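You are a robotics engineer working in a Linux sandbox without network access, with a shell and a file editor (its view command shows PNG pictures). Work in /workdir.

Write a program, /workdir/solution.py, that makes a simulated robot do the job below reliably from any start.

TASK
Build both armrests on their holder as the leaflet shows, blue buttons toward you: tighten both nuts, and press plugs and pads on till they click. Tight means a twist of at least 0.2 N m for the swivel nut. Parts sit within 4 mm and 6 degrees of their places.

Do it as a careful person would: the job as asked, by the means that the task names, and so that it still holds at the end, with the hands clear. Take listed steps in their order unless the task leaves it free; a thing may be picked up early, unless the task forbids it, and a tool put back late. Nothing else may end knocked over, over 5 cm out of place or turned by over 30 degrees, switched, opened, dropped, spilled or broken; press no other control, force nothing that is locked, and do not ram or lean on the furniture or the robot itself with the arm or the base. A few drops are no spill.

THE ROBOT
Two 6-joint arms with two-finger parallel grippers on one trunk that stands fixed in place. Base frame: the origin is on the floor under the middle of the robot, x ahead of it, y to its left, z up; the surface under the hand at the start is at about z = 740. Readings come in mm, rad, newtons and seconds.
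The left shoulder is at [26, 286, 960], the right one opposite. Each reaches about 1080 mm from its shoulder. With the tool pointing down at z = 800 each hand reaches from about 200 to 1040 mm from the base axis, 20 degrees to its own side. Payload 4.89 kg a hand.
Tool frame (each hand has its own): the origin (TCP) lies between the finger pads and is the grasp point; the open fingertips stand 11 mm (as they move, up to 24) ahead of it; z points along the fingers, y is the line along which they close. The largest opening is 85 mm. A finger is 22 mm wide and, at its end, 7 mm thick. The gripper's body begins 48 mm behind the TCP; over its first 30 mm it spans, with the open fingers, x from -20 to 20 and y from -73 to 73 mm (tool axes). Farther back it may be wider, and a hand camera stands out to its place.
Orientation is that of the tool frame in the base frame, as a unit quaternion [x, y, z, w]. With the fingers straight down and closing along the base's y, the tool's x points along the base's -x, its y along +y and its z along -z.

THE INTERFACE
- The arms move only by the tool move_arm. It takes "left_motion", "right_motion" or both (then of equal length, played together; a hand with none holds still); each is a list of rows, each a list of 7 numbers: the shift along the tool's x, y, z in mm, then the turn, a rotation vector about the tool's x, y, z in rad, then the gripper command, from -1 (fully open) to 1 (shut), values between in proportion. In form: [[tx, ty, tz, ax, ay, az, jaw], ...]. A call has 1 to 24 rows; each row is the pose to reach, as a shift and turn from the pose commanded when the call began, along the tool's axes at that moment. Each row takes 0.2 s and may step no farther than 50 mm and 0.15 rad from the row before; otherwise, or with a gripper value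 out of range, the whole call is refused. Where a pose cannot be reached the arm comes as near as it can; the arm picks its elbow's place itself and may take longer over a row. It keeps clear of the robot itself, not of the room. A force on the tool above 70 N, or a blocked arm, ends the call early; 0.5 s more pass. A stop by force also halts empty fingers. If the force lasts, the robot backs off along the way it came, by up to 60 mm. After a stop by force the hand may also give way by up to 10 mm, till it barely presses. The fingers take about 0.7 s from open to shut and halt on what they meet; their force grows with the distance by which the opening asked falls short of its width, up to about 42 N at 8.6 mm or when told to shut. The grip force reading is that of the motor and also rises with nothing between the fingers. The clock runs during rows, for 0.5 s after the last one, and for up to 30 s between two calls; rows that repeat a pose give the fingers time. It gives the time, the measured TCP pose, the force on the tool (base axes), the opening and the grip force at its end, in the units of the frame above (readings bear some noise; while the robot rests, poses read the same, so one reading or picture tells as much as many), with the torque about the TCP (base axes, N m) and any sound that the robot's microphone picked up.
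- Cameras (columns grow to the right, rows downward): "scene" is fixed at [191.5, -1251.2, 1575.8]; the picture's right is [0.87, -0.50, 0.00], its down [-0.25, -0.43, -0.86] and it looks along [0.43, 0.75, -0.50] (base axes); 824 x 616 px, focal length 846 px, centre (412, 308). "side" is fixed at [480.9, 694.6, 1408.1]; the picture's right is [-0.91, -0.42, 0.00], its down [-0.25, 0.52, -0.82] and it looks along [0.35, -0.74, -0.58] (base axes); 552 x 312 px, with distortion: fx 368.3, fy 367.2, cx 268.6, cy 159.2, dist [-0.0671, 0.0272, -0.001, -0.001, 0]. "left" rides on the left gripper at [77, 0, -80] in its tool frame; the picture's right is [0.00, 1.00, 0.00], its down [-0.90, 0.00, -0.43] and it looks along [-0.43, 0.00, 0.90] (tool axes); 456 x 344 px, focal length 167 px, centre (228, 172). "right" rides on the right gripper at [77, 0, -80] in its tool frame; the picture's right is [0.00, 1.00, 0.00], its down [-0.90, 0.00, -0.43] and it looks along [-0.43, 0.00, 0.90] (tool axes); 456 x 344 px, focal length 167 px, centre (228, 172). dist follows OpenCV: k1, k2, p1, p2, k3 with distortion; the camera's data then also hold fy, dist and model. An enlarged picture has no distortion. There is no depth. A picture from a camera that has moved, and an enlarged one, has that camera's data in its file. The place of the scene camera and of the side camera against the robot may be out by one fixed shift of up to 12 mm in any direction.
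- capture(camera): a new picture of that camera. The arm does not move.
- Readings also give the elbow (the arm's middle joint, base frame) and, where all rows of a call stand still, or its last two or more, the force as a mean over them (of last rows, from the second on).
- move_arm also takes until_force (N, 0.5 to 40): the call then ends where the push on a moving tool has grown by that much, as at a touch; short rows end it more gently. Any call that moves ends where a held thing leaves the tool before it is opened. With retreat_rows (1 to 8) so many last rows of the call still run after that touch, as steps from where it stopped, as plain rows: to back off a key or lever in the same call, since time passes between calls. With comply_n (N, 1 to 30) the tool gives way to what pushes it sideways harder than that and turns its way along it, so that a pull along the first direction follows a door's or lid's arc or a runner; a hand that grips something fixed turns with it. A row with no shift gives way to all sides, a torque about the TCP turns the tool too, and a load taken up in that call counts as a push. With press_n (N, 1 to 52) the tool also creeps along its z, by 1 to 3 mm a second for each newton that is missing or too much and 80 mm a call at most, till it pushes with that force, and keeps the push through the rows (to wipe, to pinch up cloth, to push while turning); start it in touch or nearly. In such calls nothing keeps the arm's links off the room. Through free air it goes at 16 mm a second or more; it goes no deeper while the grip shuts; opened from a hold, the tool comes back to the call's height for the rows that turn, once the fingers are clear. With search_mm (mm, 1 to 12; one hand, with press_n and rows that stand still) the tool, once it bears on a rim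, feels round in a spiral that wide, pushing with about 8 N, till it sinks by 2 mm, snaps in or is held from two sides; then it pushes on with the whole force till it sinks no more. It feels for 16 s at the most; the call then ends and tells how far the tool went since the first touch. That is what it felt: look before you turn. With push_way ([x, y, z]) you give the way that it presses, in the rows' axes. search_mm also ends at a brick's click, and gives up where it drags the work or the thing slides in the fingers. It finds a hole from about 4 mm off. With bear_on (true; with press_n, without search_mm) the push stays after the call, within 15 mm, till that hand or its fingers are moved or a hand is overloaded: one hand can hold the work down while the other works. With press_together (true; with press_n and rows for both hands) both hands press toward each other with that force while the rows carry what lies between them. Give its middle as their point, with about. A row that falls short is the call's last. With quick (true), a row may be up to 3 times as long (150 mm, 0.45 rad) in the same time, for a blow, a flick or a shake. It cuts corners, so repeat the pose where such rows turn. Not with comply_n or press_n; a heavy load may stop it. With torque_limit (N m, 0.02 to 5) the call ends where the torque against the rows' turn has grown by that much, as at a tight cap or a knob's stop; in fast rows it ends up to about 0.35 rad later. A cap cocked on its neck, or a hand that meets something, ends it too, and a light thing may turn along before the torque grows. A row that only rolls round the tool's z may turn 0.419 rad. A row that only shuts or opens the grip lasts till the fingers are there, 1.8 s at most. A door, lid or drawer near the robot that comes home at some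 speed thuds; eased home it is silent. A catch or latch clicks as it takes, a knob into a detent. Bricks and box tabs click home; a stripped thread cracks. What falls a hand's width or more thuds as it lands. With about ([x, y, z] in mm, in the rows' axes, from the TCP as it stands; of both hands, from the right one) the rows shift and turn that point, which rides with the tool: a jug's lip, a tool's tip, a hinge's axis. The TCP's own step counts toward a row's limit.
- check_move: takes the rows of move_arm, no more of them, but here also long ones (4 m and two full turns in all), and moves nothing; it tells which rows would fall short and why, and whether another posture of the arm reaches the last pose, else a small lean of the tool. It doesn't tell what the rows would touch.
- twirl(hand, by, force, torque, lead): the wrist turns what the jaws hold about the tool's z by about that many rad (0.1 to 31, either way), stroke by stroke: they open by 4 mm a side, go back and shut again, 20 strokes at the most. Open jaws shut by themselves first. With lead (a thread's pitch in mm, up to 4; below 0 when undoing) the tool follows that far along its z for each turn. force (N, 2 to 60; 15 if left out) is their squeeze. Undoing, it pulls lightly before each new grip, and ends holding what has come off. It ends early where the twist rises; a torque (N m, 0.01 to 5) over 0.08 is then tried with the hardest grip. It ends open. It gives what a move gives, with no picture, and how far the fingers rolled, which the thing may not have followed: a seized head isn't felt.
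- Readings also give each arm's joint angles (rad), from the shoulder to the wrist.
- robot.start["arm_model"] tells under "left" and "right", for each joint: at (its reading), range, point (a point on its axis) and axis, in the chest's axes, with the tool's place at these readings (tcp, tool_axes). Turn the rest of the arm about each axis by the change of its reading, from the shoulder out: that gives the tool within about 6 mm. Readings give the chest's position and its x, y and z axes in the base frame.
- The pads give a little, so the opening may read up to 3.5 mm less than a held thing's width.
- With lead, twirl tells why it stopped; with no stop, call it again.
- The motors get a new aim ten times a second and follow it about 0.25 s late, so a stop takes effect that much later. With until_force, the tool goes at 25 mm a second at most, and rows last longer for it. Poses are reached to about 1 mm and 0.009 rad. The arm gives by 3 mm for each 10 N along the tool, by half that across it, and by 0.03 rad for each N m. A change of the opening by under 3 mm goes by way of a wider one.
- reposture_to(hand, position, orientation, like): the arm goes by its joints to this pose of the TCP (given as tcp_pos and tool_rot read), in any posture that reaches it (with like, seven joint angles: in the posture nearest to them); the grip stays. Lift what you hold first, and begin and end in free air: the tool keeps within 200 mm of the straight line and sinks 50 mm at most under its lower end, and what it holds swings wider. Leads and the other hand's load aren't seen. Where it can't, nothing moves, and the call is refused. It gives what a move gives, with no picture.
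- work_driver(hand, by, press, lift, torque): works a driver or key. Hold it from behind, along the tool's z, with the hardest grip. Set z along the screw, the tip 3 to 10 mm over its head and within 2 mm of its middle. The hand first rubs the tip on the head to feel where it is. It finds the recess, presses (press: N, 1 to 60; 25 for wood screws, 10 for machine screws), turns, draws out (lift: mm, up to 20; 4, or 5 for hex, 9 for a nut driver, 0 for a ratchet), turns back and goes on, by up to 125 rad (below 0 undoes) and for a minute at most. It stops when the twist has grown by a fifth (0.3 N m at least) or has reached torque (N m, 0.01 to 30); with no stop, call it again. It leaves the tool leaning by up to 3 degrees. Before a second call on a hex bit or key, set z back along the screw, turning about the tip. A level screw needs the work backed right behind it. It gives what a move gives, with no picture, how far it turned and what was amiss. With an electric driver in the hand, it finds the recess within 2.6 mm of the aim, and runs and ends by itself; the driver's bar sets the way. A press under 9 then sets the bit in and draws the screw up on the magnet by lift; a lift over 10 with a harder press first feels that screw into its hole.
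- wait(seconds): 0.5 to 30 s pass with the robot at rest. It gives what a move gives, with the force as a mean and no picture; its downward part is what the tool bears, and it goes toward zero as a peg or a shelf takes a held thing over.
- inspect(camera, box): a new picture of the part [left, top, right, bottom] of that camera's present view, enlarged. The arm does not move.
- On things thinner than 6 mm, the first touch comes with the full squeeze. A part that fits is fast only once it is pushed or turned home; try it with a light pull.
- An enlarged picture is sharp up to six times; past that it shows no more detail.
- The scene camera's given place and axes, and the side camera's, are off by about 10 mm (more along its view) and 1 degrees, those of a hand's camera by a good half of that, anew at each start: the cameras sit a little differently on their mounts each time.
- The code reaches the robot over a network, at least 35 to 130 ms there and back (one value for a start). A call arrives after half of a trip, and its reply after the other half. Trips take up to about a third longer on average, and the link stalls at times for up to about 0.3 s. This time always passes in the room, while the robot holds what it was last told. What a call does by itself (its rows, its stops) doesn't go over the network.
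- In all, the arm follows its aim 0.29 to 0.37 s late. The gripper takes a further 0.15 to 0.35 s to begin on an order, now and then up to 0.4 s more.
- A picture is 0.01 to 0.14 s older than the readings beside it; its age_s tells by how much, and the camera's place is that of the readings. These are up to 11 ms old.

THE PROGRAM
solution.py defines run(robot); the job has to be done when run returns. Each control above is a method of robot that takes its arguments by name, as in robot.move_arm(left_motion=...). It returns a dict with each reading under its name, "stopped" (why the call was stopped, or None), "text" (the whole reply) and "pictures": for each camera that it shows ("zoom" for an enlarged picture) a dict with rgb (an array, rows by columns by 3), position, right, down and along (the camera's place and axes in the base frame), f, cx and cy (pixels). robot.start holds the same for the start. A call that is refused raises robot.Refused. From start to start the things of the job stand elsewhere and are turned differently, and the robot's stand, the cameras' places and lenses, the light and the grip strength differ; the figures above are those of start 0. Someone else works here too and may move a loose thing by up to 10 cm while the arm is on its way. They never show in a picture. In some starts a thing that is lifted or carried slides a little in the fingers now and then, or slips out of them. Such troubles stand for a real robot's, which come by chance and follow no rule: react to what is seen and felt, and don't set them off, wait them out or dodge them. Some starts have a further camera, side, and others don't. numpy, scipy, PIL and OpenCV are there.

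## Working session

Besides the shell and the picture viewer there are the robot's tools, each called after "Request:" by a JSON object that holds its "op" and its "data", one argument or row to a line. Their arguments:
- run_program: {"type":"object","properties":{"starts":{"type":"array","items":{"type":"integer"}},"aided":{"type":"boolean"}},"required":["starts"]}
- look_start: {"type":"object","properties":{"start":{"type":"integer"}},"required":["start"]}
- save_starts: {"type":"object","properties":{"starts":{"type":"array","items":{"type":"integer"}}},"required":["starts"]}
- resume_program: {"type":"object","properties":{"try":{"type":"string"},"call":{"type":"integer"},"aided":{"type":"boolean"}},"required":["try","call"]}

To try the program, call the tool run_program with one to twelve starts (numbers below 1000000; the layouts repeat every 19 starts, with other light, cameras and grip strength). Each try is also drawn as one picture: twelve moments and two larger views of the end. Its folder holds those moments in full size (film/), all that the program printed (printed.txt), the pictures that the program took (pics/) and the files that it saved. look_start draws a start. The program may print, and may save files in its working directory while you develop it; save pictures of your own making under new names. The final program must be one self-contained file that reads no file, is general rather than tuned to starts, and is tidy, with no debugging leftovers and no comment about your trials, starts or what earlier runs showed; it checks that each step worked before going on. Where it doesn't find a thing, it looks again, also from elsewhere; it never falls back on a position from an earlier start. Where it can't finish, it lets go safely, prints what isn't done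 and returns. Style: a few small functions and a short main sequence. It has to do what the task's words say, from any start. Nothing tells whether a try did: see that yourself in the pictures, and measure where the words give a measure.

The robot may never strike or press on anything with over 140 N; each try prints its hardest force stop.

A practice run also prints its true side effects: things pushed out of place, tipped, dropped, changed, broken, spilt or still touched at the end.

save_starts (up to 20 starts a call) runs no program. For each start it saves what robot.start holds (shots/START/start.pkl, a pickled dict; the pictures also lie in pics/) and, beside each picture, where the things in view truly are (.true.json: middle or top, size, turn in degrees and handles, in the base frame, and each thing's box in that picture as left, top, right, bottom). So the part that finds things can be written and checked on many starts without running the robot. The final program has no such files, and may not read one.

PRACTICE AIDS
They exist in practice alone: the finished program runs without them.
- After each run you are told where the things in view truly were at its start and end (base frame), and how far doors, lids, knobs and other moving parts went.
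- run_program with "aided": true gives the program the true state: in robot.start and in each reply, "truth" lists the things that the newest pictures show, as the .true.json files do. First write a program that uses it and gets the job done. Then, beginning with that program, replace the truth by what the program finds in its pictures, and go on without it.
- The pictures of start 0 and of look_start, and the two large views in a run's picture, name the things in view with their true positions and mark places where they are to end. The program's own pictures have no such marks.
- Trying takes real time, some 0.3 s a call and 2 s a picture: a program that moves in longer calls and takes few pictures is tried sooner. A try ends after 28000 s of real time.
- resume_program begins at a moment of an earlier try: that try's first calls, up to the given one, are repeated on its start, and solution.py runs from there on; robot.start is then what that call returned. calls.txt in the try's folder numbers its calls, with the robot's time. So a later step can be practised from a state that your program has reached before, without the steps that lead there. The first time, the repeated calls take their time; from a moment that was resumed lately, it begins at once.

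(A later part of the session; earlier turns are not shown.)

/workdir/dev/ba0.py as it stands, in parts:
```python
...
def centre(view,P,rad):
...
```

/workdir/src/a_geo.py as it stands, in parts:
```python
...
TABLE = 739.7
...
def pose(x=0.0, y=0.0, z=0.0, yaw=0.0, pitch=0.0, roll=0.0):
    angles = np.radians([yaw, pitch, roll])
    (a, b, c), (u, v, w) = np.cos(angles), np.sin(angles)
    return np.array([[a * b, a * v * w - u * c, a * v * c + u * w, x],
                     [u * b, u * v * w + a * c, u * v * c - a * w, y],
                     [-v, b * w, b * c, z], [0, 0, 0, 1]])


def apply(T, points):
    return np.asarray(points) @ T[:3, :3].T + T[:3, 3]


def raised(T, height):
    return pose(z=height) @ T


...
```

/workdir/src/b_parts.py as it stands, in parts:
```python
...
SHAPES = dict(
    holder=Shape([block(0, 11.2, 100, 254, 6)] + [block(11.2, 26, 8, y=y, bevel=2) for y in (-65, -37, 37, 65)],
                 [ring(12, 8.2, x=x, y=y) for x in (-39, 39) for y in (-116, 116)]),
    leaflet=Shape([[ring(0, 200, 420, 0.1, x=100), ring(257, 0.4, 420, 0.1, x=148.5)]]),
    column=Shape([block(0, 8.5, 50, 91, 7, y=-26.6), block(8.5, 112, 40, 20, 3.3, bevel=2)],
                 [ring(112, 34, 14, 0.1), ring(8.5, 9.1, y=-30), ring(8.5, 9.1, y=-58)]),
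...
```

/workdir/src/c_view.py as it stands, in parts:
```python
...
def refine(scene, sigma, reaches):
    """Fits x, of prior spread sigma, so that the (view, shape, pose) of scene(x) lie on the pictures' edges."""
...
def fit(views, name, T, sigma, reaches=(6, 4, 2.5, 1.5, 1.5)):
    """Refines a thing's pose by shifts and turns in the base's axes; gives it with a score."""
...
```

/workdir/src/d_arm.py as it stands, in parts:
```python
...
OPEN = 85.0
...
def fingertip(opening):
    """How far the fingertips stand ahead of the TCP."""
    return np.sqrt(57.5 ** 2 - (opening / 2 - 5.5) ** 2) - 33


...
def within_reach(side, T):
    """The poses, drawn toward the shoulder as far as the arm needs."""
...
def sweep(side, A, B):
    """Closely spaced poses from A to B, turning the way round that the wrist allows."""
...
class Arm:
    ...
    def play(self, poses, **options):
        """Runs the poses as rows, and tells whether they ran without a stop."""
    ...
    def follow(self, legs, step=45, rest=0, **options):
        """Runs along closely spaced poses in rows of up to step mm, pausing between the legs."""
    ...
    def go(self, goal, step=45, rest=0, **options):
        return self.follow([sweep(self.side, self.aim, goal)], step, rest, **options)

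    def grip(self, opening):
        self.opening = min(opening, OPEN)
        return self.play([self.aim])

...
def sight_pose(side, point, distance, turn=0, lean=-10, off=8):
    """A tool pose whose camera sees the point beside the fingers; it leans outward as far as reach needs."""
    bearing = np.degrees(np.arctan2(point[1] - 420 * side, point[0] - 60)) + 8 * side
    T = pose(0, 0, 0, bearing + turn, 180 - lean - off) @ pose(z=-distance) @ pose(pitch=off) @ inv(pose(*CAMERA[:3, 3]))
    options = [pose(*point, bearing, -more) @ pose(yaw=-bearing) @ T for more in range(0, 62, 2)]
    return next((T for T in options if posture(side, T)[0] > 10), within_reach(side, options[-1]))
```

View /workdir/start0/pics/000_scene.png

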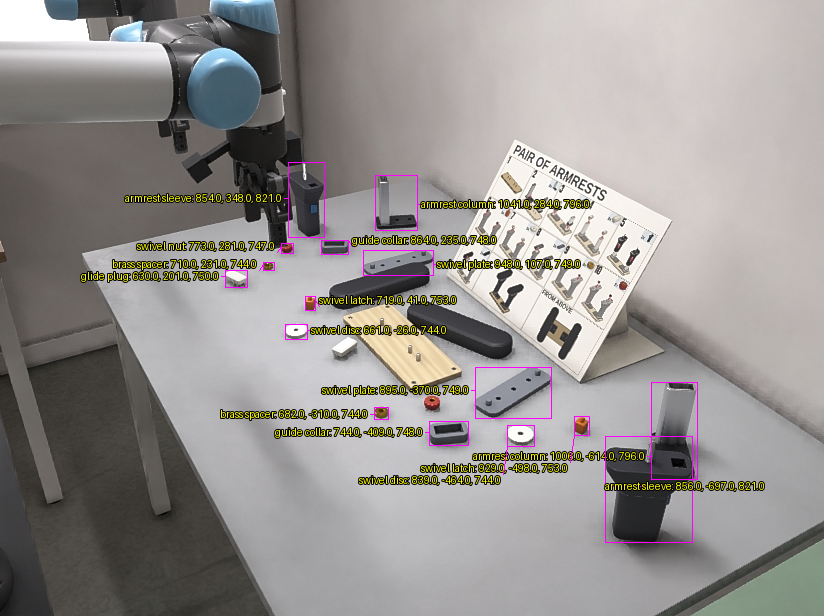

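```bash
cd /workdir; for d in runs/011_start19 runs/011_start38 runs/010_start0; do echo == $d; cut -c1-200 $d/printed.txt | tail -40; done; diff runs/011_start19/solution.py runs/010_start0/solution.py | head -30
```

```text
== runs/011_start19
cal [4.37, 1.3, 3.76, 0.24, -0.5, 0.04, -0.07, 0.09, -0.97, 0.05] 0.5165516520785444
  fit column  [-0.7  0.3  0.   0.8] 0.41 [1021.4 -591.   739.7  -35.2    0.     0. ]
25.2 grip err [-31.8  57.9  49.1  24.2   3.1  -1.3] F [0.1 0.3 0.7] w 0.0 17.2  []
27.2 carried at [ 984.  -530.3  917.8] F [ 0.4 -0.1  0.4] w 0.0 18.0  []
{'name': 'armrest column', 'centre': [1006.0, -613.0, 796.0], 'size': [91.0, 50.0, 112.0], 'yaw': 54.0, 'tilt': 0, 'foot_top_z': [740.0, 852.0]}
  fit column  [-0.2  0.3  0.   0.4] 0.21 [1021.7 -591.2  739.7  -35.6    0.     0. ]
35.7 grip err [30.7 42.9 23.6 25.   0.9 -0.6] F [ 0.8  0.9 -0.3] w 0.1 15.9  []
37.8 carried at [1043.5 -543.6  900. ] F [-0.6 -0.2 -0.8] w 0.1 16.4  []
{'name': 'armrest column', 'centre': [1006.0, -613.0, 796.0], 'size': [91.0, 50.0, 112.0], 'yaw': 54.0, 'tilt': 0, 'foot_top_z': [740.0, 852.0]}
  fit column  [-0.2  0.2  0.   0.7] 0.44 [1021.6 -591.2  739.7  -35.3    0.     0. ]
45.0 grip err [ 2.5 35.3 76.2 24.   0.6 -1. ] F [-0.8  0.1  0.4] w 0.0 16.9  []
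47.0 carried at [1015.3 -552.5  934.5] F [-0.6  0.1 -0.2] w 0.0 17.7  []
{'name': 'armrest column', 'centre': [1006.0, -613.0, 796.0], 'size': [91.0, 50.0, 112.0], 'yaw': 54.0, 'tilt': 0, 'foot_top_z': [740.0, 852.0]}
  fit column held [ 0.3 -0.1 -0.1 -0.1  0.3  0.3] 0.05 [1051.9 -561.7  774.4  -18.9    0.3   -0.1]
49.9 over err [ 185.7 -217.7   -2.6  147.4   -0.5   -0.1] F [ 1.1 -0.3 -1.2] w 84.9 0.0  []
50.8 over err [ 185.1 -218.7    2.   147.    -0.4   -0. ] F [ 0.9 -0.2 -0.3] w 84.9 0.1  []
51.7 over err [ 183.9 -220.6    4.1  147.    -0.4   -0.2] F [ 0.1 -0.4 -0.8] w 84.9 0.1  []
54.4 in err [ 179.4 -231.4    4.3  146.5   -0.4    0.4] F [-0.9  0.5 -0.7] w 84.9 0.0  []
56.1 open at [1007.1 -517.6  945.3] F [-0.6  0.   0.3] w 36.3 0.0  []
  fit column  [-2.1 -1.3 -0.2  2.8] 0.11 [ 802.1 -253.6  750.5 -177.1    0.     0. ]
abort column
== runs/011_start38
cal [3.52, 4.88, -4.89, -0.33, -0.55, -0.09, -0.17, -0.36, -0.88, 0.07] 0.423477262519402
  fit column  [-1.3 -0.6  0.   1.1] 0.38 [1020.5 -591.4  739.7  -34.9    0.     0. ]
25.6 grip err [-30.6  58.5  48.2  24.4   2.7  -1.3] F [ 0.  -0.3  0.4] w 0.1 29.6  []
27.7 carried at [ 983.4 -530.1  918.3] F [-0.6 -0.2  0.1] w 0.1 29.8  []
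{'name': 'armrest column', 'centre': [1006.0, -613.0, 796.0], 'size': [91.0, 50.0, 112.0], 'yaw': 54.0, 'tilt': 0, 'foot_top_z': [740.0, 852.0]}
  fit column  [-1.5 -0.3  0.   2.5] 0.17 [1020.3 -590.8  739.7  -33.5    0.     0. ]
35.8 grip err [31.8 38.4 22.2 23.4  1.  -0.8] F [ 0.  -0.5  0.5] w 0.1 29.3  []
37.9 carried at [1043.  -547.9  897.9] F [ 0.6 -0.7 -0.3] w 0.1 28.5  []
{'name': 'armrest column', 'centre': [1006.0, -613.0, 796.0], 'size': [91.0, 50.0, 112.0], 'yaw': 54.0, 'tilt': 0, 'foot_top_z': [740.0, 852.0]}
  fit column  [-0.3 -0.4  0.   0.8] 0.39 [1021.2 -591.6  739.7  -35.2    0.     0. ]
45.2 grip err [ 3.4 32.8 77.1 23.5  0.8 -0.8] F [-0.2  0.3  0.6] w 0.0 29.4  []
47.2 carried at [1017.5 -554.6  934.8] F [ 0.2 -0.6  0.2] w 0.0 29.4  []
{'name': 'armrest column', 'centre': [1006.0, -613.0, 796.0], 'size': [91.0, 50.0, 112.0], 'yaw': 54.0, 'tilt': 0, 'foot_top_z': [740.0, 852.0]}
  fit column held [ 1.  -0.8  0.1 -5.   0.  -0.7] 0.07 [1051.3 -562.2  772.8  -24.6   -0.2   -0.5]
50.1 over err [ 187.  -225.7   -2.7  142.4    0.1    0.8] F [-0.2  1.1  0.1] w 85.5 0.1  []
51.1 over err [ 186.7 -226.9   -0.   142.3    0.2    0.7] F [-0.2 -0.5  0.1] w 85.5 0.0  []
52.0 over err [ 185.5 -227.5    2.   142.3    0.2    0.7] F [-0.7 -0.4 -0.3] w 85.5 0.1  []
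54.7 in err [ 180.1 -239.1    1.8  141.2    0.3    1.3] F [ 0.5 -0.3 -0.6] w 85.5 0.1  []
56.6 open at [1007.9 -519.3  944.4] F [ 0.4  0.3 -0.2] w 36.5 0.0  []
  fit column  [2.8 0.5 2.6 1.1] 0.08 [ 797.1 -255.8  753.4 -178.9    0.     0. ]
abort column
== runs/010_start0
155.5 in err [  0.4   1.9 -41.8   0.3  -0.2   0.3] F [-0.6  0.2  2.4] w 35.6 35.4  []
156.8 open at [ 802.6 -253.5  910.7] F [ 0.2 -0.4 -0.2] w 56.5 0.1  []
  fit disc  [-0.8 -1.9  2.8  0. ] 0.11 [ 800.9 -257.   895.5    2.5    0.     0. ]
  fit plate  [ 6.6 -1.8  0.   0.6] 0.23 [ 901.9 -370.2  739.7   13.6    0.     0. ]
165.3 grip err [ 0.7  0.3 11.2  0.1  0.2  1. ] F [-2.8  0.1  9.9] w 29.4 27.4 stopped in row 1 (right hand): the held thing left the tool; the commanded pose is now the measured one []
168.4 carried at [ 802.8 -257.2  982.2] F [ 0.2 -0.1  0.7] w 29.4 27.1  []
  fit plate held [ 1.  -0.2  0.5  0.4  0.6  0.1] 0.14 [ 803.7 -256.   954.5    2.8    0.6    1.5]
169.4 over err [ 0.9 -1.9  4.3  0.3  0.2  0.6] F [ 0.4 -0.2 -0.1] w 29.4 27.6  []
170.2 over err [ 0.6 -0.3  3.4 -0.3  0.   0.6] F [0.4 0.7 0. ] w 29.4 27.4  []
171.1 over err [ 0.5 -0.5  2.1 -0.3  0.   0.6] F [-0.1  0.   0.8] w 29.4 27.5  []
174.4 in err [ -0.2  -0.6 -34.3   0.4  -0.1  -0.1] F [-0.5 -0.2 -0.7] w 29.4 27.9  []
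175.9 open at [ 800.  -256.2  925.8] F [-0.5 -0.9  0.8] w 64.2 0.1  []
  fit plate  [ 1.2  1.7 -9.5 -1.8] 0.17 [ 802.7 -253.3  891.2    0.7    0.     0. ]
  fit spacer  [0.5 0.4 0.  0. ] 0.38 [ 682.5 -309.6  739.7    0.     0.     0. ]
185.1 grip err [-0.4  0.9  1.  -0.2 -0.1 -0.1] F [0.9 1.3 1.1] w 21.9 42.0  []
188.0 carried at [ 800.6 -252.9  976.7] F [ 0.6 -0.3 -0.3] w 21.9 41.7  []
  fit spacer held [ 0.8  0.9 -0.6  0.   0.2  0.1] 0.52 [ 801.7 -252.7  949.4    2.6    0.4    0.5]
189.0 over err [-1.   1.7 -0.4  0.2 -0.1  0.2] F [0.8 0.1 0. ] w 21.9 41.7  []
189.9 over err [-0.6  0.1 -0.3  0.2 -0.1  0.2] F [-0.8 -0.3 -0.3] w 21.9 41.7  []
190.8 over err [ 0.2 -0.2 -0.4  0.2 -0.1  0.2] F [ 0.3 -0.3 -0.3] w 21.9 41.8  []
193.7 in err [  0.6  -0.7 -19.6  -0.3   0.   -0.3] F [0.3 0.3 0. ] w 21.9 42.0 stopped in row 10 (right hand): the force on the tool changed by as much as was asked; the commanded pose now lies on the
195.0 open at [ 800.9 -255.7  940.1] F [1.1 0.7 0.5] w 37.8 0.1  []
  fit spacer  [-0.2 -0.3  1.   0. ] 0.14 [ 801.4 -255.3  911.4    2.5    0.     0. ]
  fit nut  [-0.2  0.1  0.   0. ] 0.39 [ 761.6 -333.3  739.7    0.     0.     0. ]
203.8 grip err [ 5.   0.8 66.1  1.1 -2.   4.5] F [ 0.3 -1.1  1. ] w 0.0 31.6  ['stops so far: 2, the hardest at 70 N']
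206.2 carried at [ 797.8 -257.5  981.3] F [-0.8  0.5  0.8] w 0.0 31.9  ['stops so far: 2, the hardest at 70 N']
{'name': 'swivel nut', 'centre': [773.0, 281.0, 747.0], 'size': [26.0, 26.0, 14.0], 'yaw': -164.0, 'tilt': 0, 'foot_top_z': [740.0, 754.0]}
  fit nut  [0.3 0.3 0.  0. ] 0.41 [772.7 281.2 739.7 106.    0.    0. ]
215.8 grip err [-66.  -63.4 138.6  -0.2  -0.6   0.6] F [-0.3 -0.1 -0.3] w 0.1 30.6  ['stops so far: 2, the hardest at 70 N']
220.5 carried at [ 759.6 -296.4 1067.4] F [ 0.4 -0.3  0.3] w 0.1 30.8  ['stops so far: 2, the hardest at 70 N']
{'name': 'swivel nut', 'centre': [773.0, 281.0, 747.0], 'size': [26.0, 26.0, 14.0], 'yaw': -164.0, 'tilt': 0, 'foot_top_z': [740.0, 754.0]}
  fit nut  [0.3 0.1 0.  0. ] 0.41 [772.8 281.3 739.7 106.    0.    0. ]
230.1 grip err [-64.5 -66.6 151.3   0.1  -0.9   0.9] F [0.3 0.8 0.6] w 0.1 32.5  ['stops so far: 2, the hardest at 70 N']
234.8 carried at [ 760.3 -300.4 1073.1] F [-0.4  0.4 -0.4] w 0.1 33.1  ['stops so far: 2, the hardest at 70 N']
{'name': 'swivel nut', 'centre': [773.0, 281.0, 747.0], 'size': [26.0, 26.0, 14.0], 'yaw': -164.0, 'tilt': 0, 'foot_top_z': [740.0, 754.0]}
  fit nut held [ 0.2 -1.3  0.1  0.  -0.1  0.1] 0.05 [ 785.5 -405.6 1032.     2.3   -0.5    2.1]
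238.0 over err [-20.2 -18.   39.5  -0.3  -0.2  -0. ] F [-0.6  0.2  0.7] w 85.3 0.0  ['stops so far: 2, the hardest at 70 N']
238.9 over err [-14.  -11.   25.2  -0.2  -0.2   0.1] F [-0.3  0.   0.2] w 85.3 0.0  ['stops so far: 2, the hardest at 70 N']
239.8 over err [-8.7 -7.9 18.2  0.2 -0.3  0.2] F [-0.2 -0.2  0.4] w 85.3 0.1  ['stops so far: 2, the hardest at 70 N']
243.1 in err [-5.5 -5.9 -6.7  0.3 -0.2  0.1] F [0.7 0.3 0.9] w 85.3 0.0  ['stops so far: 2, the hardest at 70 N']
201c201
<     print('  fit',name,tag,x,round(sc,2),six(T@pose(*x))); a.score=sc; PICS[-1].update(mount=a.mount,name=name,T=T@pose(*x),T0=T,tag=tag)
---
>     print('  fit',name,tag,x,round(sc,2),six(T@pose(*x))); PICS[-1].update(name=name,T=T@pose(*x),T0=T,tag=tag)
235d234
<     except SystemError as e: print('abort',e)
240,254d238
< def calibrate(a,H):
<     views=[]; phi=np.degrees(np.arctan2(H[1,3]-420*a.side,H[0,3]-60))+8*a.side
<     for yaw,lean,off in ((0,30,5),(80,5,15),(0,-5,15),(-80,-5,10)):
<         T=pose(*H[:3,3],phi+yaw,180-lean)@pose(pitch=-off)@pose(z=-330)@pose(pitch=off)@pose(-77,0,80)
<         while ik(a.side,T)[0]<5: T[:2,3]-=5*unit(T[:2,3]-[60,420*a.side])
<         a.go(T,rest=2); views.append(a.zoom(H[:3,3],140))
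<     def scene(x):
<         for v in views: v.T=v.given@pose(*x[:6])
<         return [(v,SHAPES['holder'],H@pose(*x[6:])) for v in views]
<     x,s=refine(np.zeros(10),[4,4,4,1,1,1,10,10,.3,3],scene,(14,9,6,4,2.5,1.5,1.5)); print('cal',x.round(2).tolist(),s)
<     a.mount=pose(*x[:6]); return H@pose(*x[6:])
< def check(a,name,T,sig):
<     T=fit(a,name,T,sig)
<     if a.score<.2: raise SystemError(name)
<     return T
256,275c240,241
<     a=Arm(robot,'right'); b=Arm(robot,'left')
<     b.go(pose(450,520,1060,0,180))
<     ST=calibrate(a,pose(800,-160,TABLE))@pose(0,-95,12)
<     T=pose(1006,-613.5,TABLE,-36)@pose(0,27); P=ST@pose(yaw=180,z=14)
<     goal=P@inv(fetch(a,'column',T,P,-20,180,60,778))
<     line_up(a,goal)
<     push(a,goal,17)
```

```bash
cd /workdir; cat > src/t_mech.py <<'EOF'

import pickle
np.set_printoptions(precision=1,suppress=True,linewidth=170)
OUT=[]
_view=Arm.view
def view(self,point,radius,tag=None):
    v=_view(self,point,radius); OUT.append(dict(arm=self.name,tag=tag,rgb=v.rgb,position=v.given[:3,3],right=v.given[:3,0],down=v.given[:3,1],along=v.given[:3,2],f=v.focal,cx=v.centre[0]+.5,cy=v.centre[1]+.5,mount=self.mount,tool=self.T,width=self.width)); return v
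Arm.view=view
_read=Arm.read
def read(self,r):
    self.r=r; return _read(self,r)
Arm.read=read
def six(T): return np.r_[T[:3,3],Rotation.from_matrix(T[:3,:3]).as_euler('ZYX',degrees=True)]
def say(s,tag,goal=None):
    r=s.r; print(f"{r['t']:.1f}",tag,'err' if goal is not None else 'at',six(s.T@inv(goal)@pose(*goal[:3,3]))-np.r_[goal[:3,3],0,0,0] if goal is not None else s.T[:3,3],'F',s.force,'Q',r[s.name+'_ft_torque'],'w',s.width,r[s.name+'_finger_force'],(r['stopped'] or '')[:150],[l for l in r['text'].split('\n') if not l.startswith(('left','right','t:','chest','stopped'))] or '')
def park(a): a.go(pose(420,500*a.side,1080,0,180))
def calibrate(arm,H):
    views=[]
    for turn,lean,off in ((0,30,5),(80,0,15),(0,-20,15),(-80,0,10)):
        arm.go(sight_pose(arm.side,H[:3,3],340,turn,lean,off),rest=2); views.append(arm.view(H[:3,3],140,'cal'))
    def scene(x):
        for v in views: v.T=v.given@pose(*x[:6])
        return [(v,SHAPES['holder'],H@pose(*x[6:])) for v in views]
    x,s=refine(scene,[4,4,4,1,1,1,10,10,.3,3],(14,9,6,4,2.5,1.5,1.5)); print('cal',x,round(s,2),(H@pose(*x[6:]))[:3,3])
    arm.mount=pose(*x[:6]); return H@pose(*x[6:])
GRIP=dict(column=(20,74),collar=(34,3),plug=(23,10.5),sleeve=(45.8,98),latch=(16,12),disc=(40,1.5),plate=(48,1.5),spacer=(22,1.5),nut=(25.8,4.5),pad=(57,4))
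def grasp(name,lean=0,flip=0):
    w,zt=GRIP[name]
    return pose(z=zt+11*abs(np.sin(np.radians(lean))),yaw=flip)@pose(pitch=180-lean)@pose(z=-fingertip(w))
def look(a,name,T,sig=(3,3,0,3),reaches=(12,8,5,3,2,1.5),tag=''):
    sh=SHAPES[name]; v=a.view(apply(T,sh.middle),sh.radius*1.1+12,tag)
    T2,sc=fit([v],name,T,sig,reaches)
    print('  fit',name,tag,six(inv(T)@T2),round(sc,2),six(T2)); a.score=sc; OUT[-1].update(name=name,T=T2,T0=T)
    return T2
def travel(a,goal,z,step=45):
    up,down=within_reach(a.side,[raised(T,max(0,z-T[2,3])) for T in (a.aim,goal)])
    return a.follow([sweep(a.side,a.aim,up),sweep(a.side,up,down),sweep(a.side,down,goal)],step,2)
def fetch(a,name,T,target,lean=0,flip=0,hover=70,carry=790,over=20):
    G=grasp(name,lean,flip); w=GRIP[name][0]; rnd=0 if name in('disc','spacer','nut') else 3
    a.opening=OPEN
    travel(a,raised(T@G,hover),1000)
    T=look(a,name,T,(3,3,0,rnd))
    if a.score<.25: raise SystemError('absent '+name)
    a.opening=min(85,w+20)
    a.go(raised(T@G,12),step=30)
    a.go(T@G,until_force=15)
    held=inv(a.T)@T
    a.grip(0); say(a,'grip',T@G)
    travel(a,raised(target@G,over),max(carry,target[2,3]+over)+G[2,3],25); say(a,'carried')
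    if a.width<5: raise SystemError('lost '+name)
    T2=look(a,name,a.T@held,(2,2,2,rnd,1,1),(8,5,3,2,1.5),'held')
    return inv(a.T)@T2
def line_up(a,goal):
    for h in (8,4,2):
        a.go(raised(goal,h))
    say(a,'over',raised(goal,2))
def leave(a,name,w=None,h=60):
    a.grip(w or min(85,GRIP[name][0]+16)); say(a,'open'); a.aim=a.T; a.go(raised(a.T,h),rest=2)
def push(a,goal,depth,force=10,step=3):
    a.go(raised(goal,-depth),step=step,until_force=force); say(a,'in',goal)
def check(a,name,T,sig):
    T=look(a,name,T,sig,tag='seated')
    if a.score<.18: raise SystemError('not seated '+name)
    return T
def main(robot):
    a=Arm(robot,'right',-1); b=Arm(robot,'left',1); park(b)
    ST=calibrate(a,pose(800,-160,TABLE))@pose(0,-95,12)
    T=pose(1006,-613.5,TABLE,-36)@pose(0,27); P=ST@pose(yaw=180,z=14)
    goal=P@inv(fetch(a,'column',T,P,-20,180,60,778))
    line_up(a,goal)
    push(a,goal,17)
    leave(a,'column')
    C=check(a,'column',ST@pose(yaw=180),(2,2,2,2))@pose(yaw=180)
    P=C@pose(z=112)
    goal=P@inv(fetch(a,'collar',pose(744,-409,TABLE,158-180),P))
    line_up(a,goal)
    push(a,goal,68,10,5)
    leave(a,'collar',h=90)
    look(a,'collar',ST@pose(z=9.5),(2,2,2,2))
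    goal=P@inv(fetch(a,'plug',pose(708.3,-128.8,TABLE,24),P))
    line_up(a,goal)
    a.go(goal,press_n=25,rest=4); say(a,'press',goal)
    leave(a,'plug')
    check(a,'plug',ST@pose(z=102.6),(2,2,2,2))
    P=C@pose(z=123.6)
    goal=P@inv(fetch(a,'sleeve',pose(856,-696.5,TABLE,144),P,hover=60))
    line_up(a,goal)
    push(a,goal,15)
    for k in range(3):
        push(a,goal,105,12,6)
        if a.force[2]>8: break
    dz=a.T[2,3]-goal[2,3]
    leave(a,'sleeve',h=70)
    S=check(a,'sleeve',raised(P,dz),(2,2,2,2))
    P=S@pose(-37.4,0,122.3)
    goal=P@inv(fetch(a,'latch',pose(929,-498,TABLE,20),P,over=20))
    line_up(a,goal)
    push(a,goal,20)
    leave(a,'latch',h=70)
    look(a,'latch',P@pose(z=-11),(2,2,4,2))
    P=S@pose(z=162)
    goal=P@inv(fetch(a,'disc',pose(839,-464,TABLE,0),P))
    line_up(a,goal)
    push(a,goal,43)
    leave(a,'disc',h=70)
    check(a,'disc',S@pose(z=122.3),(2,2,2,0))
    goal=P@inv(fetch(a,'plate',pose(895,-370,TABLE,13),P))
    line_up(a,goal)
    push(a,goal,35)
    leave(a,'plate',h=70)
    PL=check(a,'plate',S@pose(z=130.3),(2,2,2,2))
    goal=P@inv(fetch(a,'spacer',pose(682,-310,TABLE,0),P))
    line_up(a,goal)
    push(a,goal,26)
    leave(a,'spacer',h=70)
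    look(a,'spacer',S@pose(z=140),(2,2,2,0))
    goal=P@inv(fetch(a,'nut',pose(761.8,-333.4,TABLE,0),P))
    line_up(a,goal)
    push(a,goal,16,5,2)
    for k in range(3):
        a.read(robot.twirl(hand='right',by=25,torque=0.35,lead=1.25)); a.aim=a.T; say(a,'twirl',goal); print(a.r['text'][-600:] if k==0 else '',list(a.r) if k==0 else '')
        if a.r['stopped'] or 'twist' in a.r['text']: break
    leave(a,'nut',h=70)
    look(a,'nut',S@pose(z=148),(2,2,3,0))
    P=PL@pose(z=19)
    goal=P@inv(fetch(a,'pad',pose(911.5,-178,TABLE,112.5-180),P,over=25))
    line_up(a,goal)
    push(a,goal,12,10,2)
    a.play([a.aim]*5,press_n=30); say(a,'press',goal)
    leave(a,'pad',h=90)
    look(a,'pad',PL@pose(z=10),(2,2,3,2,1,1))
def run(robot):
    try: main(robot)
    except SystemError as e: print('abort',e)
    finally: pickle.dump(OUT,open('views.pkl','wb'))
EOF
cat src/a_geo.py src/b_parts.py src/c_view.py src/d_arm.py src/t_mech.py > solution.py; python -c "import solution"
```

```text
(no output)
```

Request:
{"op": "run_program", "data": {
  "starts": [19,38,76,95],
  "aided": true
}}

```text
start 19: the program ran to its end; ended at 298 s after 162 calls; force stops 2, the hardest at 94 N; side effects: none; picture: runs/014_start19/film.png
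truly, at the start (base frame, mm): armrest column middle [1041.0, 284.0, 796.0], turned 158.0 degrees; guide collar middle [864.0, 236.0, 748.0], turned 62.0 degrees; armrest sleeve middle [854.0, 348.0, 821.0], turned 2.0 degrees; swivel latch middle [719.0, 41.0, 753.0], turned 51.0 degrees; swivel disc middle [661.0, -25.0, 744.0], turned 126.0 degrees; swivel plate middle [948.0, 107.0, 749.0], turned -91.0 degrees; brass spacer middle [710.0, 232.0, 744.0], turned -167.0 degrees; armrest column middle [1006.0, -613.0, 796.0], turned 54.0 degrees; guide collar middle [745.0, -409.0, 748.0], turned 68.0 degrees; armrest sleeve middle [856.0, -696.0, 821.0], turned 54.0 degrees; swivel latch middle [929.0, -498.0, 753.0], turned 110.0 degrees; swivel disc middle [839.0, -464.0, 744.0], turned -144.0 degrees; swivel plate middle [895.0, -370.0, 749.0], turned 103.0 degrees; brass spacer middle [682.0, -309.0, 744.0], turned 3.0 degrees; glide plug middle [630.0, 202.0, 750.0], turned -161.0 degrees; swivel nut middle [772.0, 282.0, 747.0], turned -164.0 degrees
truly, at the end (base frame, mm): armrest column middle [1041.0, 284.0, 796.0], turned 158.0 degrees; guide collar middle [864.0, 236.0, 748.0], turned 62.0 degrees; armrest sleeve middle [854.0, 348.0, 821.0], turned 2.0 degrees; swivel latch middle [719.0, 41.0, 753.0], turned 51.0 degrees; swivel disc middle [661.0, -25.0, 744.0], turned 126.0 degrees; swivel plate middle [948.0, 107.0, 749.0], turned -91.0 degrees; brass spacer middle [710.0, 232.0, 744.0], turned -167.0 degrees; armrest column middle [799.0, -228.0, 808.0], turned -92.0 degrees; guide collar middle [798.0, -254.0, 770.0], turned 88.0 degrees; armrest sleeve middle [798.0, -255.0, 859.0], turned -93.0 degrees; swivel latch middle [760.0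, -252.0, 903.0], turned 86.0 degrees; swivel disc middle [797.0, -255.0, 906.0], turned -150.0 degrees; swivel plate middle [799.0, -254.0, 922.0], turned 68.0 degrees; brass spacer middle [798.0, -255.0, 926.0], turned -16.0 degrees; glide plug middle [630.0, 202.0, 750.0], turned -161.0 degrees; swivel nut middle [772.0, 282.0, 747.0], turned -164.0 degrees
: [802.4, -262.2, 966.6]
right_tool_rot: [-0.262, 0.965, -0.021, -0.008]
right_ft_force: [-0.9, -0.3, -0.7]
right_mean force: [-0.01, -0.03, -0.04]
right_ft_torque: [0.02, 0.0, -0.02]
right_grip_width: 0.2
right_finger_force: 18.3
right_joint angles: [0.047, 0.681, 0.0, 1.1, 1.773, 1.616, -0.482]
right_elbow: [326.3, -399.7, 1290.2]
chest position: [0.2, 0.1, 959.9]
chest axes: [[1.0, 0.0, 0.0], [0.0, 1.0, 0.0], [0.0, 0.0, 1.0]]
heard: thud
stops so far: 2, the hardest at 94 N
fingers rolled: 2.618
strokes: 2
stopped: the grip shut on nothing ['stopped', 'text', 't', 'left_tcp_pos', 'left_tool_rot', 'left_ft_force', 'left_mean force', 'left_ft_torque', 'left_grip_width', 'left_finger_force', 'left_joint angles', 'left_elbow', 'right_tcp_pos', 'right_tool_rot', 'right_ft_force', 'right_mean force', 'right_ft_torque', 'right_grip_width', 'right_finger_force', 'right_joint angles', 'right_elbow', 'chest position', 'chest axes', 'heard', 'stops so far', 'fingers rolled', 'strokes', 'truth', 'pictures']
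267.3 open at [ 802.4 -262.2  966.6] F [ 0.4  1.1 -0.3] Q [-0.04, 0.02, 0.01] w 41.9 0.0  ['stops so far: 2, the hardest at 94 N']
  fit nut  [ 2.7  2.7 -9.3  0.   0.   0. ] 0.14 [ 803.9 -253.1  915.     0.9    0.     0. ]
  fit pad  [ 1.5 -0.3  0.  -0.3  0.   0. ] 0.31 [ 911.8 -179.5  739.7  -67.8    0.     0. ]
280.2 grip err [ 0.2  0.2 -0.1 -0.2  0.2 -0. ] F [-0.7 -0.5 -1.3] Q [-0.12, 0.0, -0.01] w 58.2 23.2  ['stops so far: 2, the hardest at 94 N']
286.3 carried at [ 800.2 -255.8  976.7] F [ 0.2  0.3 -2. ] Q [0.02, -0.02, -0.01] w 58.2 22.6  ['stops so far: 2, the hardest at 94 N']
  fit pad held [-0.5  0.2  3.2  0.3  0.6  0.1] 0.37 [ 800.  -255.9  956.3    1.7    0.3    0.3]
289.3 over err [ 0.1  0.2  4.8 -0.1  0.2  0.2] F [ 0.3 -1.1 11. ] Q [0.04, 0.3, 0.0] w 58.2 23.0  ['stops so far: 2, the hardest at 94 N']
291.2 in err [ 0.9 -1.2  4.6 -0.1 -0.5 -0.1] F [ 0.4 -1.   1.2] Q [0.01, -0.05, 0.01] w 58.2 22.7 stopped in row 7 (right hand): the force on the tool changed by as much as was asked; the commanded pose now lies on the row's line, as far along as t ['stops so far: 2, the hardest at 94 N']
293.0 press err [ 1.9 -0.9  0.6  0.3 -1.3 -0.1] F [ 0.4 -1.6 21.9] Q [-0.01, -0.23, -0.03] w 58.2 23.1  ['stops so far: 2, the hardest at 94 N']
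295.7 open at [ 803.2 -256.5  949.6] F [-0.7  0.4  0. ] Q [0.01, 0.04, -0.01] w 73.6 0.0  ['stops so far: 2, the hardest at 94 N']
  fit pad  [ 1.2 -2.  14.3 -0.2  7.7 -0.8] 0.43 [ 802.2 -257.6  933.3    1.2    7.7   -0.8]

start 38: the program ran to its end; ended at 145 s after 79 calls; force stops 0; side effects: none; picture: runs/014_start38/film.png
truly, at the start (base frame, mm): armrest column middle [1041.0, 284.0, 796.0], turned 158.0 degrees; guide collar middle [864.0, 236.0, 748.0], turned 62.0 degrees; armrest sleeve middle [854.0, 348.0, 821.0], turned 2.0 degrees; swivel latch middle [719.0, 41.0, 753.0], turned 51.0 degrees; swivel disc middle [661.0, -25.0, 744.0], turned 126.0 degrees; swivel plate middle [948.0, 107.0, 749.0], turned -91.0 degrees; brass spacer middle [710.0, 232.0, 744.0], turned -167.0 degrees; armrest column middle [1006.0, -613.0, 796.0], turned 54.0 degrees; guide collar middle [745.0, -409.0, 748.0], turned 68.0 degrees; armrest sleeve middle [856.0, -696.0, 821.0], turned 54.0 degrees; swivel latch middle [929.0, -498.0, 753.0], turned 110.0 degrees; swivel disc middle [839.0, -464.0, 744.0], turned -144.0 degrees; swivel plate middle [895.0, -370.0, 749.0], turned 103.0 degrees; brass spacer middle [682.0, -309.0, 744.0], turned 3.0 degrees; glide plug middle [630.0, 202.0, 750.0], turned -161.0 degrees; swivel nut middle [772.0, 282.0, 747.0], turned -164.0 degrees
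truly, at the end (base frame, mm): armrest column middle [1041.0, 284.0, 796.0], turned 158.0 degrees; guide collar middle [864.0, 236.0, 748.0], turned 62.0 degrees; armrest sleeve middle [854.0, 348.0, 821.0], turned 2.0 degrees; swivel latch middle [719.0, 41.0, 753.0], turned 51.0 degrees; swivel disc middle [661.0, -25.0, 744.0], turned 126.0 degrees; swivel plate middle [948.0, 107.0, 749.0], turned -91.0 degrees; brass spacer middle [710.0, 232.0, 744.0], turned -167.0 degrees; armrest column middle [800.0, -229.0, 808.0], turned -91.0 degrees; guide collar middle [800.0, -255.0, 770.0], turned 90.0 degrees; armrest sleeve middle [800.0, -256.0, 859.0], turned -90.0 degrees; swivel latch middle [870.0, -539.0, 753.0], turned 140.0 degrees; swivel disc middle [839.0, -464.0, 744.0], turned -144.0 degrees; swivel plate middle [895.0, -370.0, 749.0], turned 103.0 degrees; brass spacer middle [682.0, -309.0, 744.0], turned 3.0 degrees; glide plug middle [630.0, 202.0, 750.0], turned -161.0 degrees; swivel nut middle [772.0, 282.0, 747.0], turned -164.0 degrees
1 -0. ] F [ 0.   0.5 -0.4] Q [-0.03, 0.01, -0.01] w 23.3 36.8  
83.5 carried at [ 799.5 -255.4  916.5] F [ 0.5  1.  -0.4] Q [0.0, -0.02, -0.02] w 23.3 36.9  
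  fit plug held [ 0.2  0.7 -0.6 -0.1  0.5  0.7] 0.39 [ 800.6 -255.5  882.5   -0.8    0.3    0.7]
86.5 over err [ 0.5  0.2 -0.6  0.1 -0.1  0. ] F [ 0.3 -0.1  0.1] Q [0.01, -0.02, 0.01] w 23.3 36.7  
88.2 press err [ 0.2  0.5 -8.6  0.2  0.2  0.3] F [-6.3  1.7 21.6] Q [0.06, 0.37, 0.01] w 23.3 37.2  ['heard: snap']
90.4 open at [ 799.3 -255.   887.9] F [-0.6  0.3  0. ] Q [0.01, 0.0, 0.04] w 39.0 0.1  
  fit plug seated [ 0.8 -0.4 -0.3 -0.4  0.   0. ] 0.32 [ 800.6 -255.7  853.5   -0.3    0.     0. ]
  fit sleeve  [ 0.9 -0.5  0.  -0.2  0.   0. ] 0.45 [ 855.6 -695.6  739.7  143.8    0.     0. ]
105.1 grip err [-0.3 -0.4 -2.4 -0.  -0.2 -0.2] F [-0.3 -0.8  0.5] Q [0.03, -0.02, 0.02] w 45.6 36.7  
112.8 carried at [ 799.2 -254.1 1011. ] F [-0.1 -0.7 -1.9] Q [0.0, -0.01, 0.02] w 45.6 36.5  
  fit sleeve held [-0.9  0.8 -1.  -0.1  0.5  0.5] 0.42 [ 798.1 -253.9  892.2   -0.4    0.6    0.5]
115.9 over err [ 0.2  0.1 -0.4 -0.1 -0.2  0.1] F [ 0.   1.1 -1.8] Q [0.01, 0.0, 0.0] w 45.6 36.4  
118.0 in err [  0.8  -0.1 -14.5  -0.1   0.   -0.1] F [-0.7  1.1 -1.9] Q [0.1, -0.02, 0.02] w 45.6 36.4  
122.8 in err [  0.4  -0.7 -97.6  -0.1   0.   -0.3] F [0.8 0.3 1.6] Q [0.0, 0.07, 0.03] w 45.6 36.7 stopped in row 17 (right hand): the force on the tool changed by as much as was asked; the commanded pose now lies on the row's line, as far along as  
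124.4 in err [  0.3  -0.8 -97.7   0.    0.   -0.2] F [0.5 0.7 0.5] Q [0.02, 0.06, 0.02] w 45.6 36.5 stopped in row 3 (right hand): the force on the tool changed by as much as was asked; the commanded pose now lies on the row's line, as far along as t 
126.0 in err [  0.1  -1.2 -97.6  -0.1  -0.1   0. ] F [0.9 1.6 1.6] Q [0.1, 0.02, -0.03] w 45.6 36.3 stopped in row 3 (right hand): the force on the tool changed by as much as was asked; the commanded pose now lies on the row's line, as far along as t 
127.3 open at [ 798.1 -256.4  895.3] F [ 0.  -0.4 -1.2] Q [0.03, 0.02, -0.03] w 61.9 0.0  
  fit sleeve seated [ 0.4 -0.5 -0.1  0.4  0.   0. ] 0.47 [ 800.2 -256.4  776.6   -0.     0.     0. ]
  fit latch  [-0.5 -0.5  0.   0.3  0.   0. ] 0.27 [ 928.7 -498.6  739.7   20.3    0.     0. ]
138.3 grip err [ 0.9  0.7  0.9 -0.2  0.2  0.1] F [ 0.  -0.3 -0.4] Q [0.0, 0.0, 0.01] w 0.1 28.5  
144.6 carried at [ 762.2 -257.3  953.5] F [-0.3 -0.2 -0.5] Q [0.0, 0.0, 0.02] w 0.1 28.3  
abort lost latch

start 76: the program ran to its end; ended at 161 s after 92 calls; force stops 0; side effects: none; picture: runs/014_start76/film.png
truly, at the start (base frame, mm): armrest column middle [1041.0, 284.0, 796.0], turned 158.0 degrees; guide collar middle [864.0, 236.0, 748.0], turned 62.0 degrees; armrest sleeve middle [854.0, 348.0, 821.0], turned 2.0 degrees; swivel latch middle [719.0, 41.0, 753.0], turned 51.0 degrees; swivel disc middle [661.0, -25.0, 744.0], turned 126.0 degrees; swivel plate middle [948.0, 107.0, 749.0], turned -91.0 degrees; brass spacer middle [710.0, 232.0, 744.0], turned -167.0 degrees; armrest column middle [1006.0, -613.0, 796.0], turned 54.0 degrees; guide collar middle [745.0, -409.0, 748.0], turned 68.0 degrees; armrest sleeve middle [856.0, -696.0, 821.0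], turned 54.0 degrees; swivel latch middle [929.0, -498.0, 753.0], turned 110.0 degrees; swivel disc middle [839.0, -464.0, 744.0], turned -144.0 degrees; swivel plate middle [895.0, -370.0, 749.0], turned 103.0 degrees; brass spacer middle [682.0, -309.0, 744.0], turned 3.0 degrees; glide plug middle [630.0, 202.0, 750.0], turned -161.0 degrees; swivel nut middle [772.0, 282.0, 747.0], turned -164.0 degrees
truly, at the end (base frame, mm): armrest column middle [1041.0, 284.0, 796.0], turned 158.0 degrees; guide collar middle [864.0, 236.0, 748.0], turned 62.0 degrees; armrest sleeve middle [854.0, 348.0, 821.0], turned 2.0 degrees; swivel latch middle [719.0, 41.0, 753.0], turned 51.0 degrees; swivel disc middle [661.0, -25.0, 744.0], turned 126.0 degrees; swivel plate middle [948.0, 107.0, 749.0], turned -91.0 degrees; brass spacer middle [710.0, 232.0, 744.0], turned -167.0 degrees; armrest column middle [800.0, -228.0, 808.0], turned -90.0 degrees; guide collar middle [662.0, -203.0, 748.0], turned -58.0 degrees; armrest sleeve middle [799.0, -255.0, 858.0], turned -90.0 degrees; swivel latch middle [766.0, -255.0, 907.0], turned 90.0 degrees; swivel disc middle [837.0, -462.0, 744.0], turned -122.0 degrees; swivel plate middle [895.0, -370.0, 749.0], turned 103.0 degrees; brass spacer middle [682.0, -309.0, 744.0], turned 3.0 degrees; glide plug middle [630.0, 202.0, 750.0], turned -161.0 degrees; swivel nut middle [772.0, 282.0, 747.0], turned -164.0 degrees
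  0.     0. ]
  fit sleeve  [-0.2 -0.8  0.  -0.4  0.   0. ] 0.58 [ 856.6 -696.   739.7  143.6    0.     0. ]
103.3 grip err [-1.8 -0.8 -3.8  0.1  0.3  0.1] F [-0.2 -0.2 -0.8] Q [-0.01, 0.01, 0.0] w 45.6 35.6  
111.0 carried at [ 801.3 -255.5 1013. ] F [ 0.1 -0.1 -1.8] Q [-0.01, 0.02, 0.04] w 45.6 35.7  
  fit sleeve held [ 0.6 -0.3  0.7 -0.7  0.3 -0.3] 0.51 [ 799.5 -257.3  897.3   -0.1    1.    -0.4]
114.0 over err [-0.6 -0.1 -0.6 -0.1 -0.2  0.2] F [ 0.7  0.  -2.3] Q [0.02, 0.02, 0.02] w 45.6 35.7  
116.1 in err [ -0.   -0.7 -15.3  -0.1  -0.1   0.2] F [ 0.4  0.7 -1.8] Q [0.07, -0.01, 0.03] w 45.6 36.3  
120.9 in err [ -0.1  -0.5 -98.8  -0.1  -0.1   0.2] F [1.  0.4 0.7] Q [0.02, 0.03, -0.03] w 45.6 35.9 stopped in row 17 (right hand): the force on the tool changed by as much as was asked; the commanded pose now lies on the row's line, as far along as  
122.2 in err [ -0.   -0.1 -98.9  -0.1  -0.1  -0.4] F [ 0.1 -1.5  9.7] Q [0.0, 0.14, 0.01] w 45.6 35.8  
124.4 open at [ 799.8 -254.5  892.7] F [-0.4  0.9 -0.5] Q [-0.01, 0.02, 0.0] w 62.0 0.0  
  fit sleeve seated [-0.  -0.1 -0.5  0.3  0.   0. ] 0.56 [ 799.9 -255.5  776.4    0.3    0.     0. ]
  fit latch  [-0.2 -0.8  0.   0.4  0.   0. ] 0.33 [ 929.  -498.8  739.7   20.4    0.     0. ]
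135.3 grip err [ 0.4  0.7 -2.6 -0.1  0.3 -0.2] F [-1.8 -0.4 -0.6] Q [-0.01, 0.0, 0.01] w 15.8 36.1  
141.6 carried at [ 762.1 -256.1  957. ] F [0.5 0.1 0.1] Q [0.01, 0.01, 0.01] w 15.8 35.7  
  fit latch held [ 3.6 -0.6 -3.4 -0.7 -1.2 -1.1] 0.35 [ 765.3 -257.   919.9    0.    -1.6   -0.8]
144.6 over err [ 0.1 -0.3 -1.8 -0.1  0.1 -0. ] F [ 0.  -0.5 -0.2] Q [-0.01, 0.0, 0.0] w 15.8 36.0  
146.5 in err [-0.2  0.1 -2.4 -0.1  0.1 -0. ] F [-0.5  0.8  1.7] Q [-0.03, 0.05, 0.02] w 15.8 35.6 stopped in row 6 (right hand): the force on the tool changed by as much as was asked; the commanded pose now lies on the row's line, as far along as t 
147.8 open at [ 760.6 -254.4  932.6] F [-0.9  0.2  0.4] Q [-0.01, 0.02, 0.01] w 32.1 0.0  
  fit latch  [-1.7  0.1  5.4  0.1  0.   0. ] 0.22 [ 760.8 -255.5  893.1    0.4    0.     0. ]
  fit disc  [ 0.4 -0.4  0.   0.   0.   0. ] 0.5 [ 839.4 -464.4  739.7    0.     0.     0. ]
157.5 grip err [ 0.2 -0.7  0.3 -0.1 -0.2  0.1] F [-0.2 -0.3 -0.4] Q [0.0, 0.01, 0.01] w 39.7 36.0  
160.8 carried at [ 838.1 -452.5  982. ] F [-0.4 -0.3  0.4] Q [-0.04, 0.01, -0.03] w 0.0 27.1 stopped in row 14 (right hand): the held thing left the tool; the commanded pose is now the measured one ['heard: thud']
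abort lost disc

start 95: the program ran to its end; ended at 210 s after 132 calls; force stops 0; side effects: arm sleeve1 is still touched; picture: runs/014_start95/film.png
truly, at the start (base frame, mm): armrest column middle [1041.0, 284.0, 796.0], turned 158.0 degrees; guide collar middle [864.0, 235.0, 748.0], turned 62.0 degrees; armrest sleeve middle [854.0, 348.0, 821.0], turned 2.0 degrees; swivel latch middle [719.0, 41.0, 753.0], turned 51.0 degrees; swivel disc middle [661.0, -26.0, 744.0], turned 126.0 degrees; swivel plate middle [948.0, 107.0, 749.0], turned -91.0 degrees; brass spacer middle [710.0, 231.0, 744.0], turned -167.0 degrees; armrest column middle [1006.0, -614.0, 796.0], turned 54.0 degrees; guide collar middle [744.0, -409.0, 748.0], turned 68.0 degrees; armrest sleeve middle [856.0, -697.0, 821.0], turned 54.0 degrees; swivel latch middle [929.0, -498.0, 753.0], turned 110.0 degrees; swivel disc middle [839.0, -464.0, 744.0], turned -144.0 degrees; swivel plate middle [895.0, -370.0, 749.0], turned 103.0 degrees; brass spacer middle [682.0, -310.0, 744.0], turned 3.0 degrees; glide plug middle [630.0, 201.0, 750.0], turned -161.0 degrees; swivel nut middle [773.0, 281.0, 747.0], turned -164.0 degrees
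truly, at the end (base frame, mm): armrest column middle [1041.0, 284.0, 796.0], turned 158.0 degrees; guide collar middle [864.0, 235.0, 748.0], turned 62.0 degrees; armrest sleeve middle [854.0, 348.0, 821.0], turned 2.0 degrees; swivel latch middle [719.0, 41.0, 753.0], turned 51.0 degrees; swivel disc middle [661.0, -26.0, 744.0], turned 126.0 degrees; swivel plate middle [948.0, 107.0, 749.0], turned -91.0 degrees; brass spacer middle [710.0, 231.0, 744.0], turned -167.0 degrees; armrest column middle [800.0, -228.0, 808.0], turned -90.0 degrees; guide collar middle [800.0, -254.0, 770.0], turned 90.0 degrees; armrest sleeve middle [801.0, -254.0, 859.0], turned -92.0 degrees; swivel latch middle [763.0, -254.0, 903.0], turned 87.0 degrees; swivel disc middle [801.0, -255.0, 906.0], turned -149.0 degrees; swivel plate middle [841.0, -327.0, 749.0], turned 88.0 degrees; brass spacer middle [800.0, -255.0, 914.0], turned 1.0 degrees; glide plug middle [630.0, 201.0, 750.0], turned -161.0 degrees; swivel nut middle [773.0, 281.0, 747.0], turned -164.0 degrees
 983.9] F [ 0.5 -0.2  0.6] Q [0.02, -0.02, 0.01] w 39.7 37.8  
  fit disc held [ 0.2 -0.6 -0.8  0.  -0.3 -0.2] 0.6 [ 801.6 -255.5  957.3    0.3   -0.8    0. ]
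161.9 over err [-0.6 -1.5  0.6 -0.2 -0.1  0.2] F [ 0.3 -0.5 -0.3] Q [0.0, -0.04, 0.0] w 39.7 37.3  
163.6 in err [-1.2 -0.9 -0.4 -0.2 -0.1  0.2] F [ 1.5  0.3 -0.6] Q [0.03, 0.0, 0.02] w 39.7 37.6 stopped in row 5 (right hand): the force on the tool changed by as much as was asked; the commanded pose now lies on the row's line, as far along as t 
164.8 open at [ 800.1 -255.5  964.9] F [ 0.7 -0.5 -0.4] Q [0.0, 0.02, 0.03] w 56.4 0.1  
  fit disc seated [-0.5  0.1  3.3  0.   0.   0. ] 0.58 [ 800.7 -255.   902.2    0.7    0.     0. ]
  fit plate  [ 0.1 -0.4  0.  -0.7  0.   0. ] 0.51 [ 895.2 -370.4  739.7   12.3    0.     0. ]
174.1 grip err [ 0.2  0.5 -0.3 -0.  -0.  -0.2] F [-0.6  0.9  1.2] Q [-0.02, 0.09, -0.06] w 47.9 37.7  
178.7 carried at [ 801.1 -252.8  980.9] F [ 0.8 -0.3  0. ] Q [0.01, 0.01, 0.05] w 47.9 37.6  
  fit plate held [ 1.2 -0.1  0.2 -0.   0.2  0.5] 0.62 [ 801.  -252.9  958.4    0.8    0.2    1.2]
181.4 over err [-0.1 -1.7 -0.5  0.2  0.  -0.1] F [ 0.6  0.6 -0.6] Q [0.02, 0.01, 0.0] w 47.9 38.2  
183.1 in err [ 0.3 -1.7  1.3  0.2  0.  -0.1] F [0.4 0.2 0.3] Q [-0.02, 0.03, 0.0] w 47.9 38.2 stopped in row 6 (right hand): the force on the tool changed by as much as was asked; the commanded pose now lies on the row's line, as far along as t 
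184.3 open at [ 801.6 -256.2  962.4] F [0.3 0.5 0.6] Q [0.0, 0.0, 0.03] w 64.4 0.1  
  fit plate seated [ 1.4 -1.9 -3.5  0.8  0.   0. ] 0.18 [ 802.6 -257.   903.5    1.5    0.     0. ]
  fit spacer  [ 1.1 -0.3  0.   0.   0.   0. ] 0.42 [ 683.1 -310.3  739.7    0.     0.     0. ]
193.9 grip err [-0.4 -0.5 -1.3 -0.2 -0.2  0. ] F [ 0.1 -0.1  2.1] Q [0.0, 0.02, 0.0] w 21.9 37.5  
198.4 carried at [ 801.4 -254.9  986.5] F [-0.6  0.2 -0.7] Q [-0.02, -0.02, 0.0] w 21.9 38.0  
  fit spacer held [ 0.4 -1.4 -1.3  0.   0.5 -0.1] 0.59 [ 802.3 -255.6  961.3    0.9    0.6   -0.3]
201.0 over err [-0.1  0.3  0.2 -0.2  0.2  0.1] F [ 0.7  0.  -0.3] Q [0.04, -0.01, 0.0] w 21.9 37.7  
204.2 in err [ -1.6   0.3 -26.4  -0.2  -0.3   0.2] F [ 0.7 -0.4 -0.7] Q [-0.02, -0.04, 0.0] w 21.9 38.0  
205.4 open at [ 798.3 -254.1  937.4] F [-1.4  0.6 -0.1] Q [-0.04, -0.01, 0.05] w 37.7 0.1  
  fit spacer  [0.6 0.8 0.4 0.  0.  0. ] 0.23 [ 801.8 -254.3  917.1    0.7    0.     0. ]
  fit nut  [-0.5  0.   0.   0.   0.   0. ] 0.03 [ 761.3 -333.4  739.7    0.     0.     0. ]
abort absent nut
```

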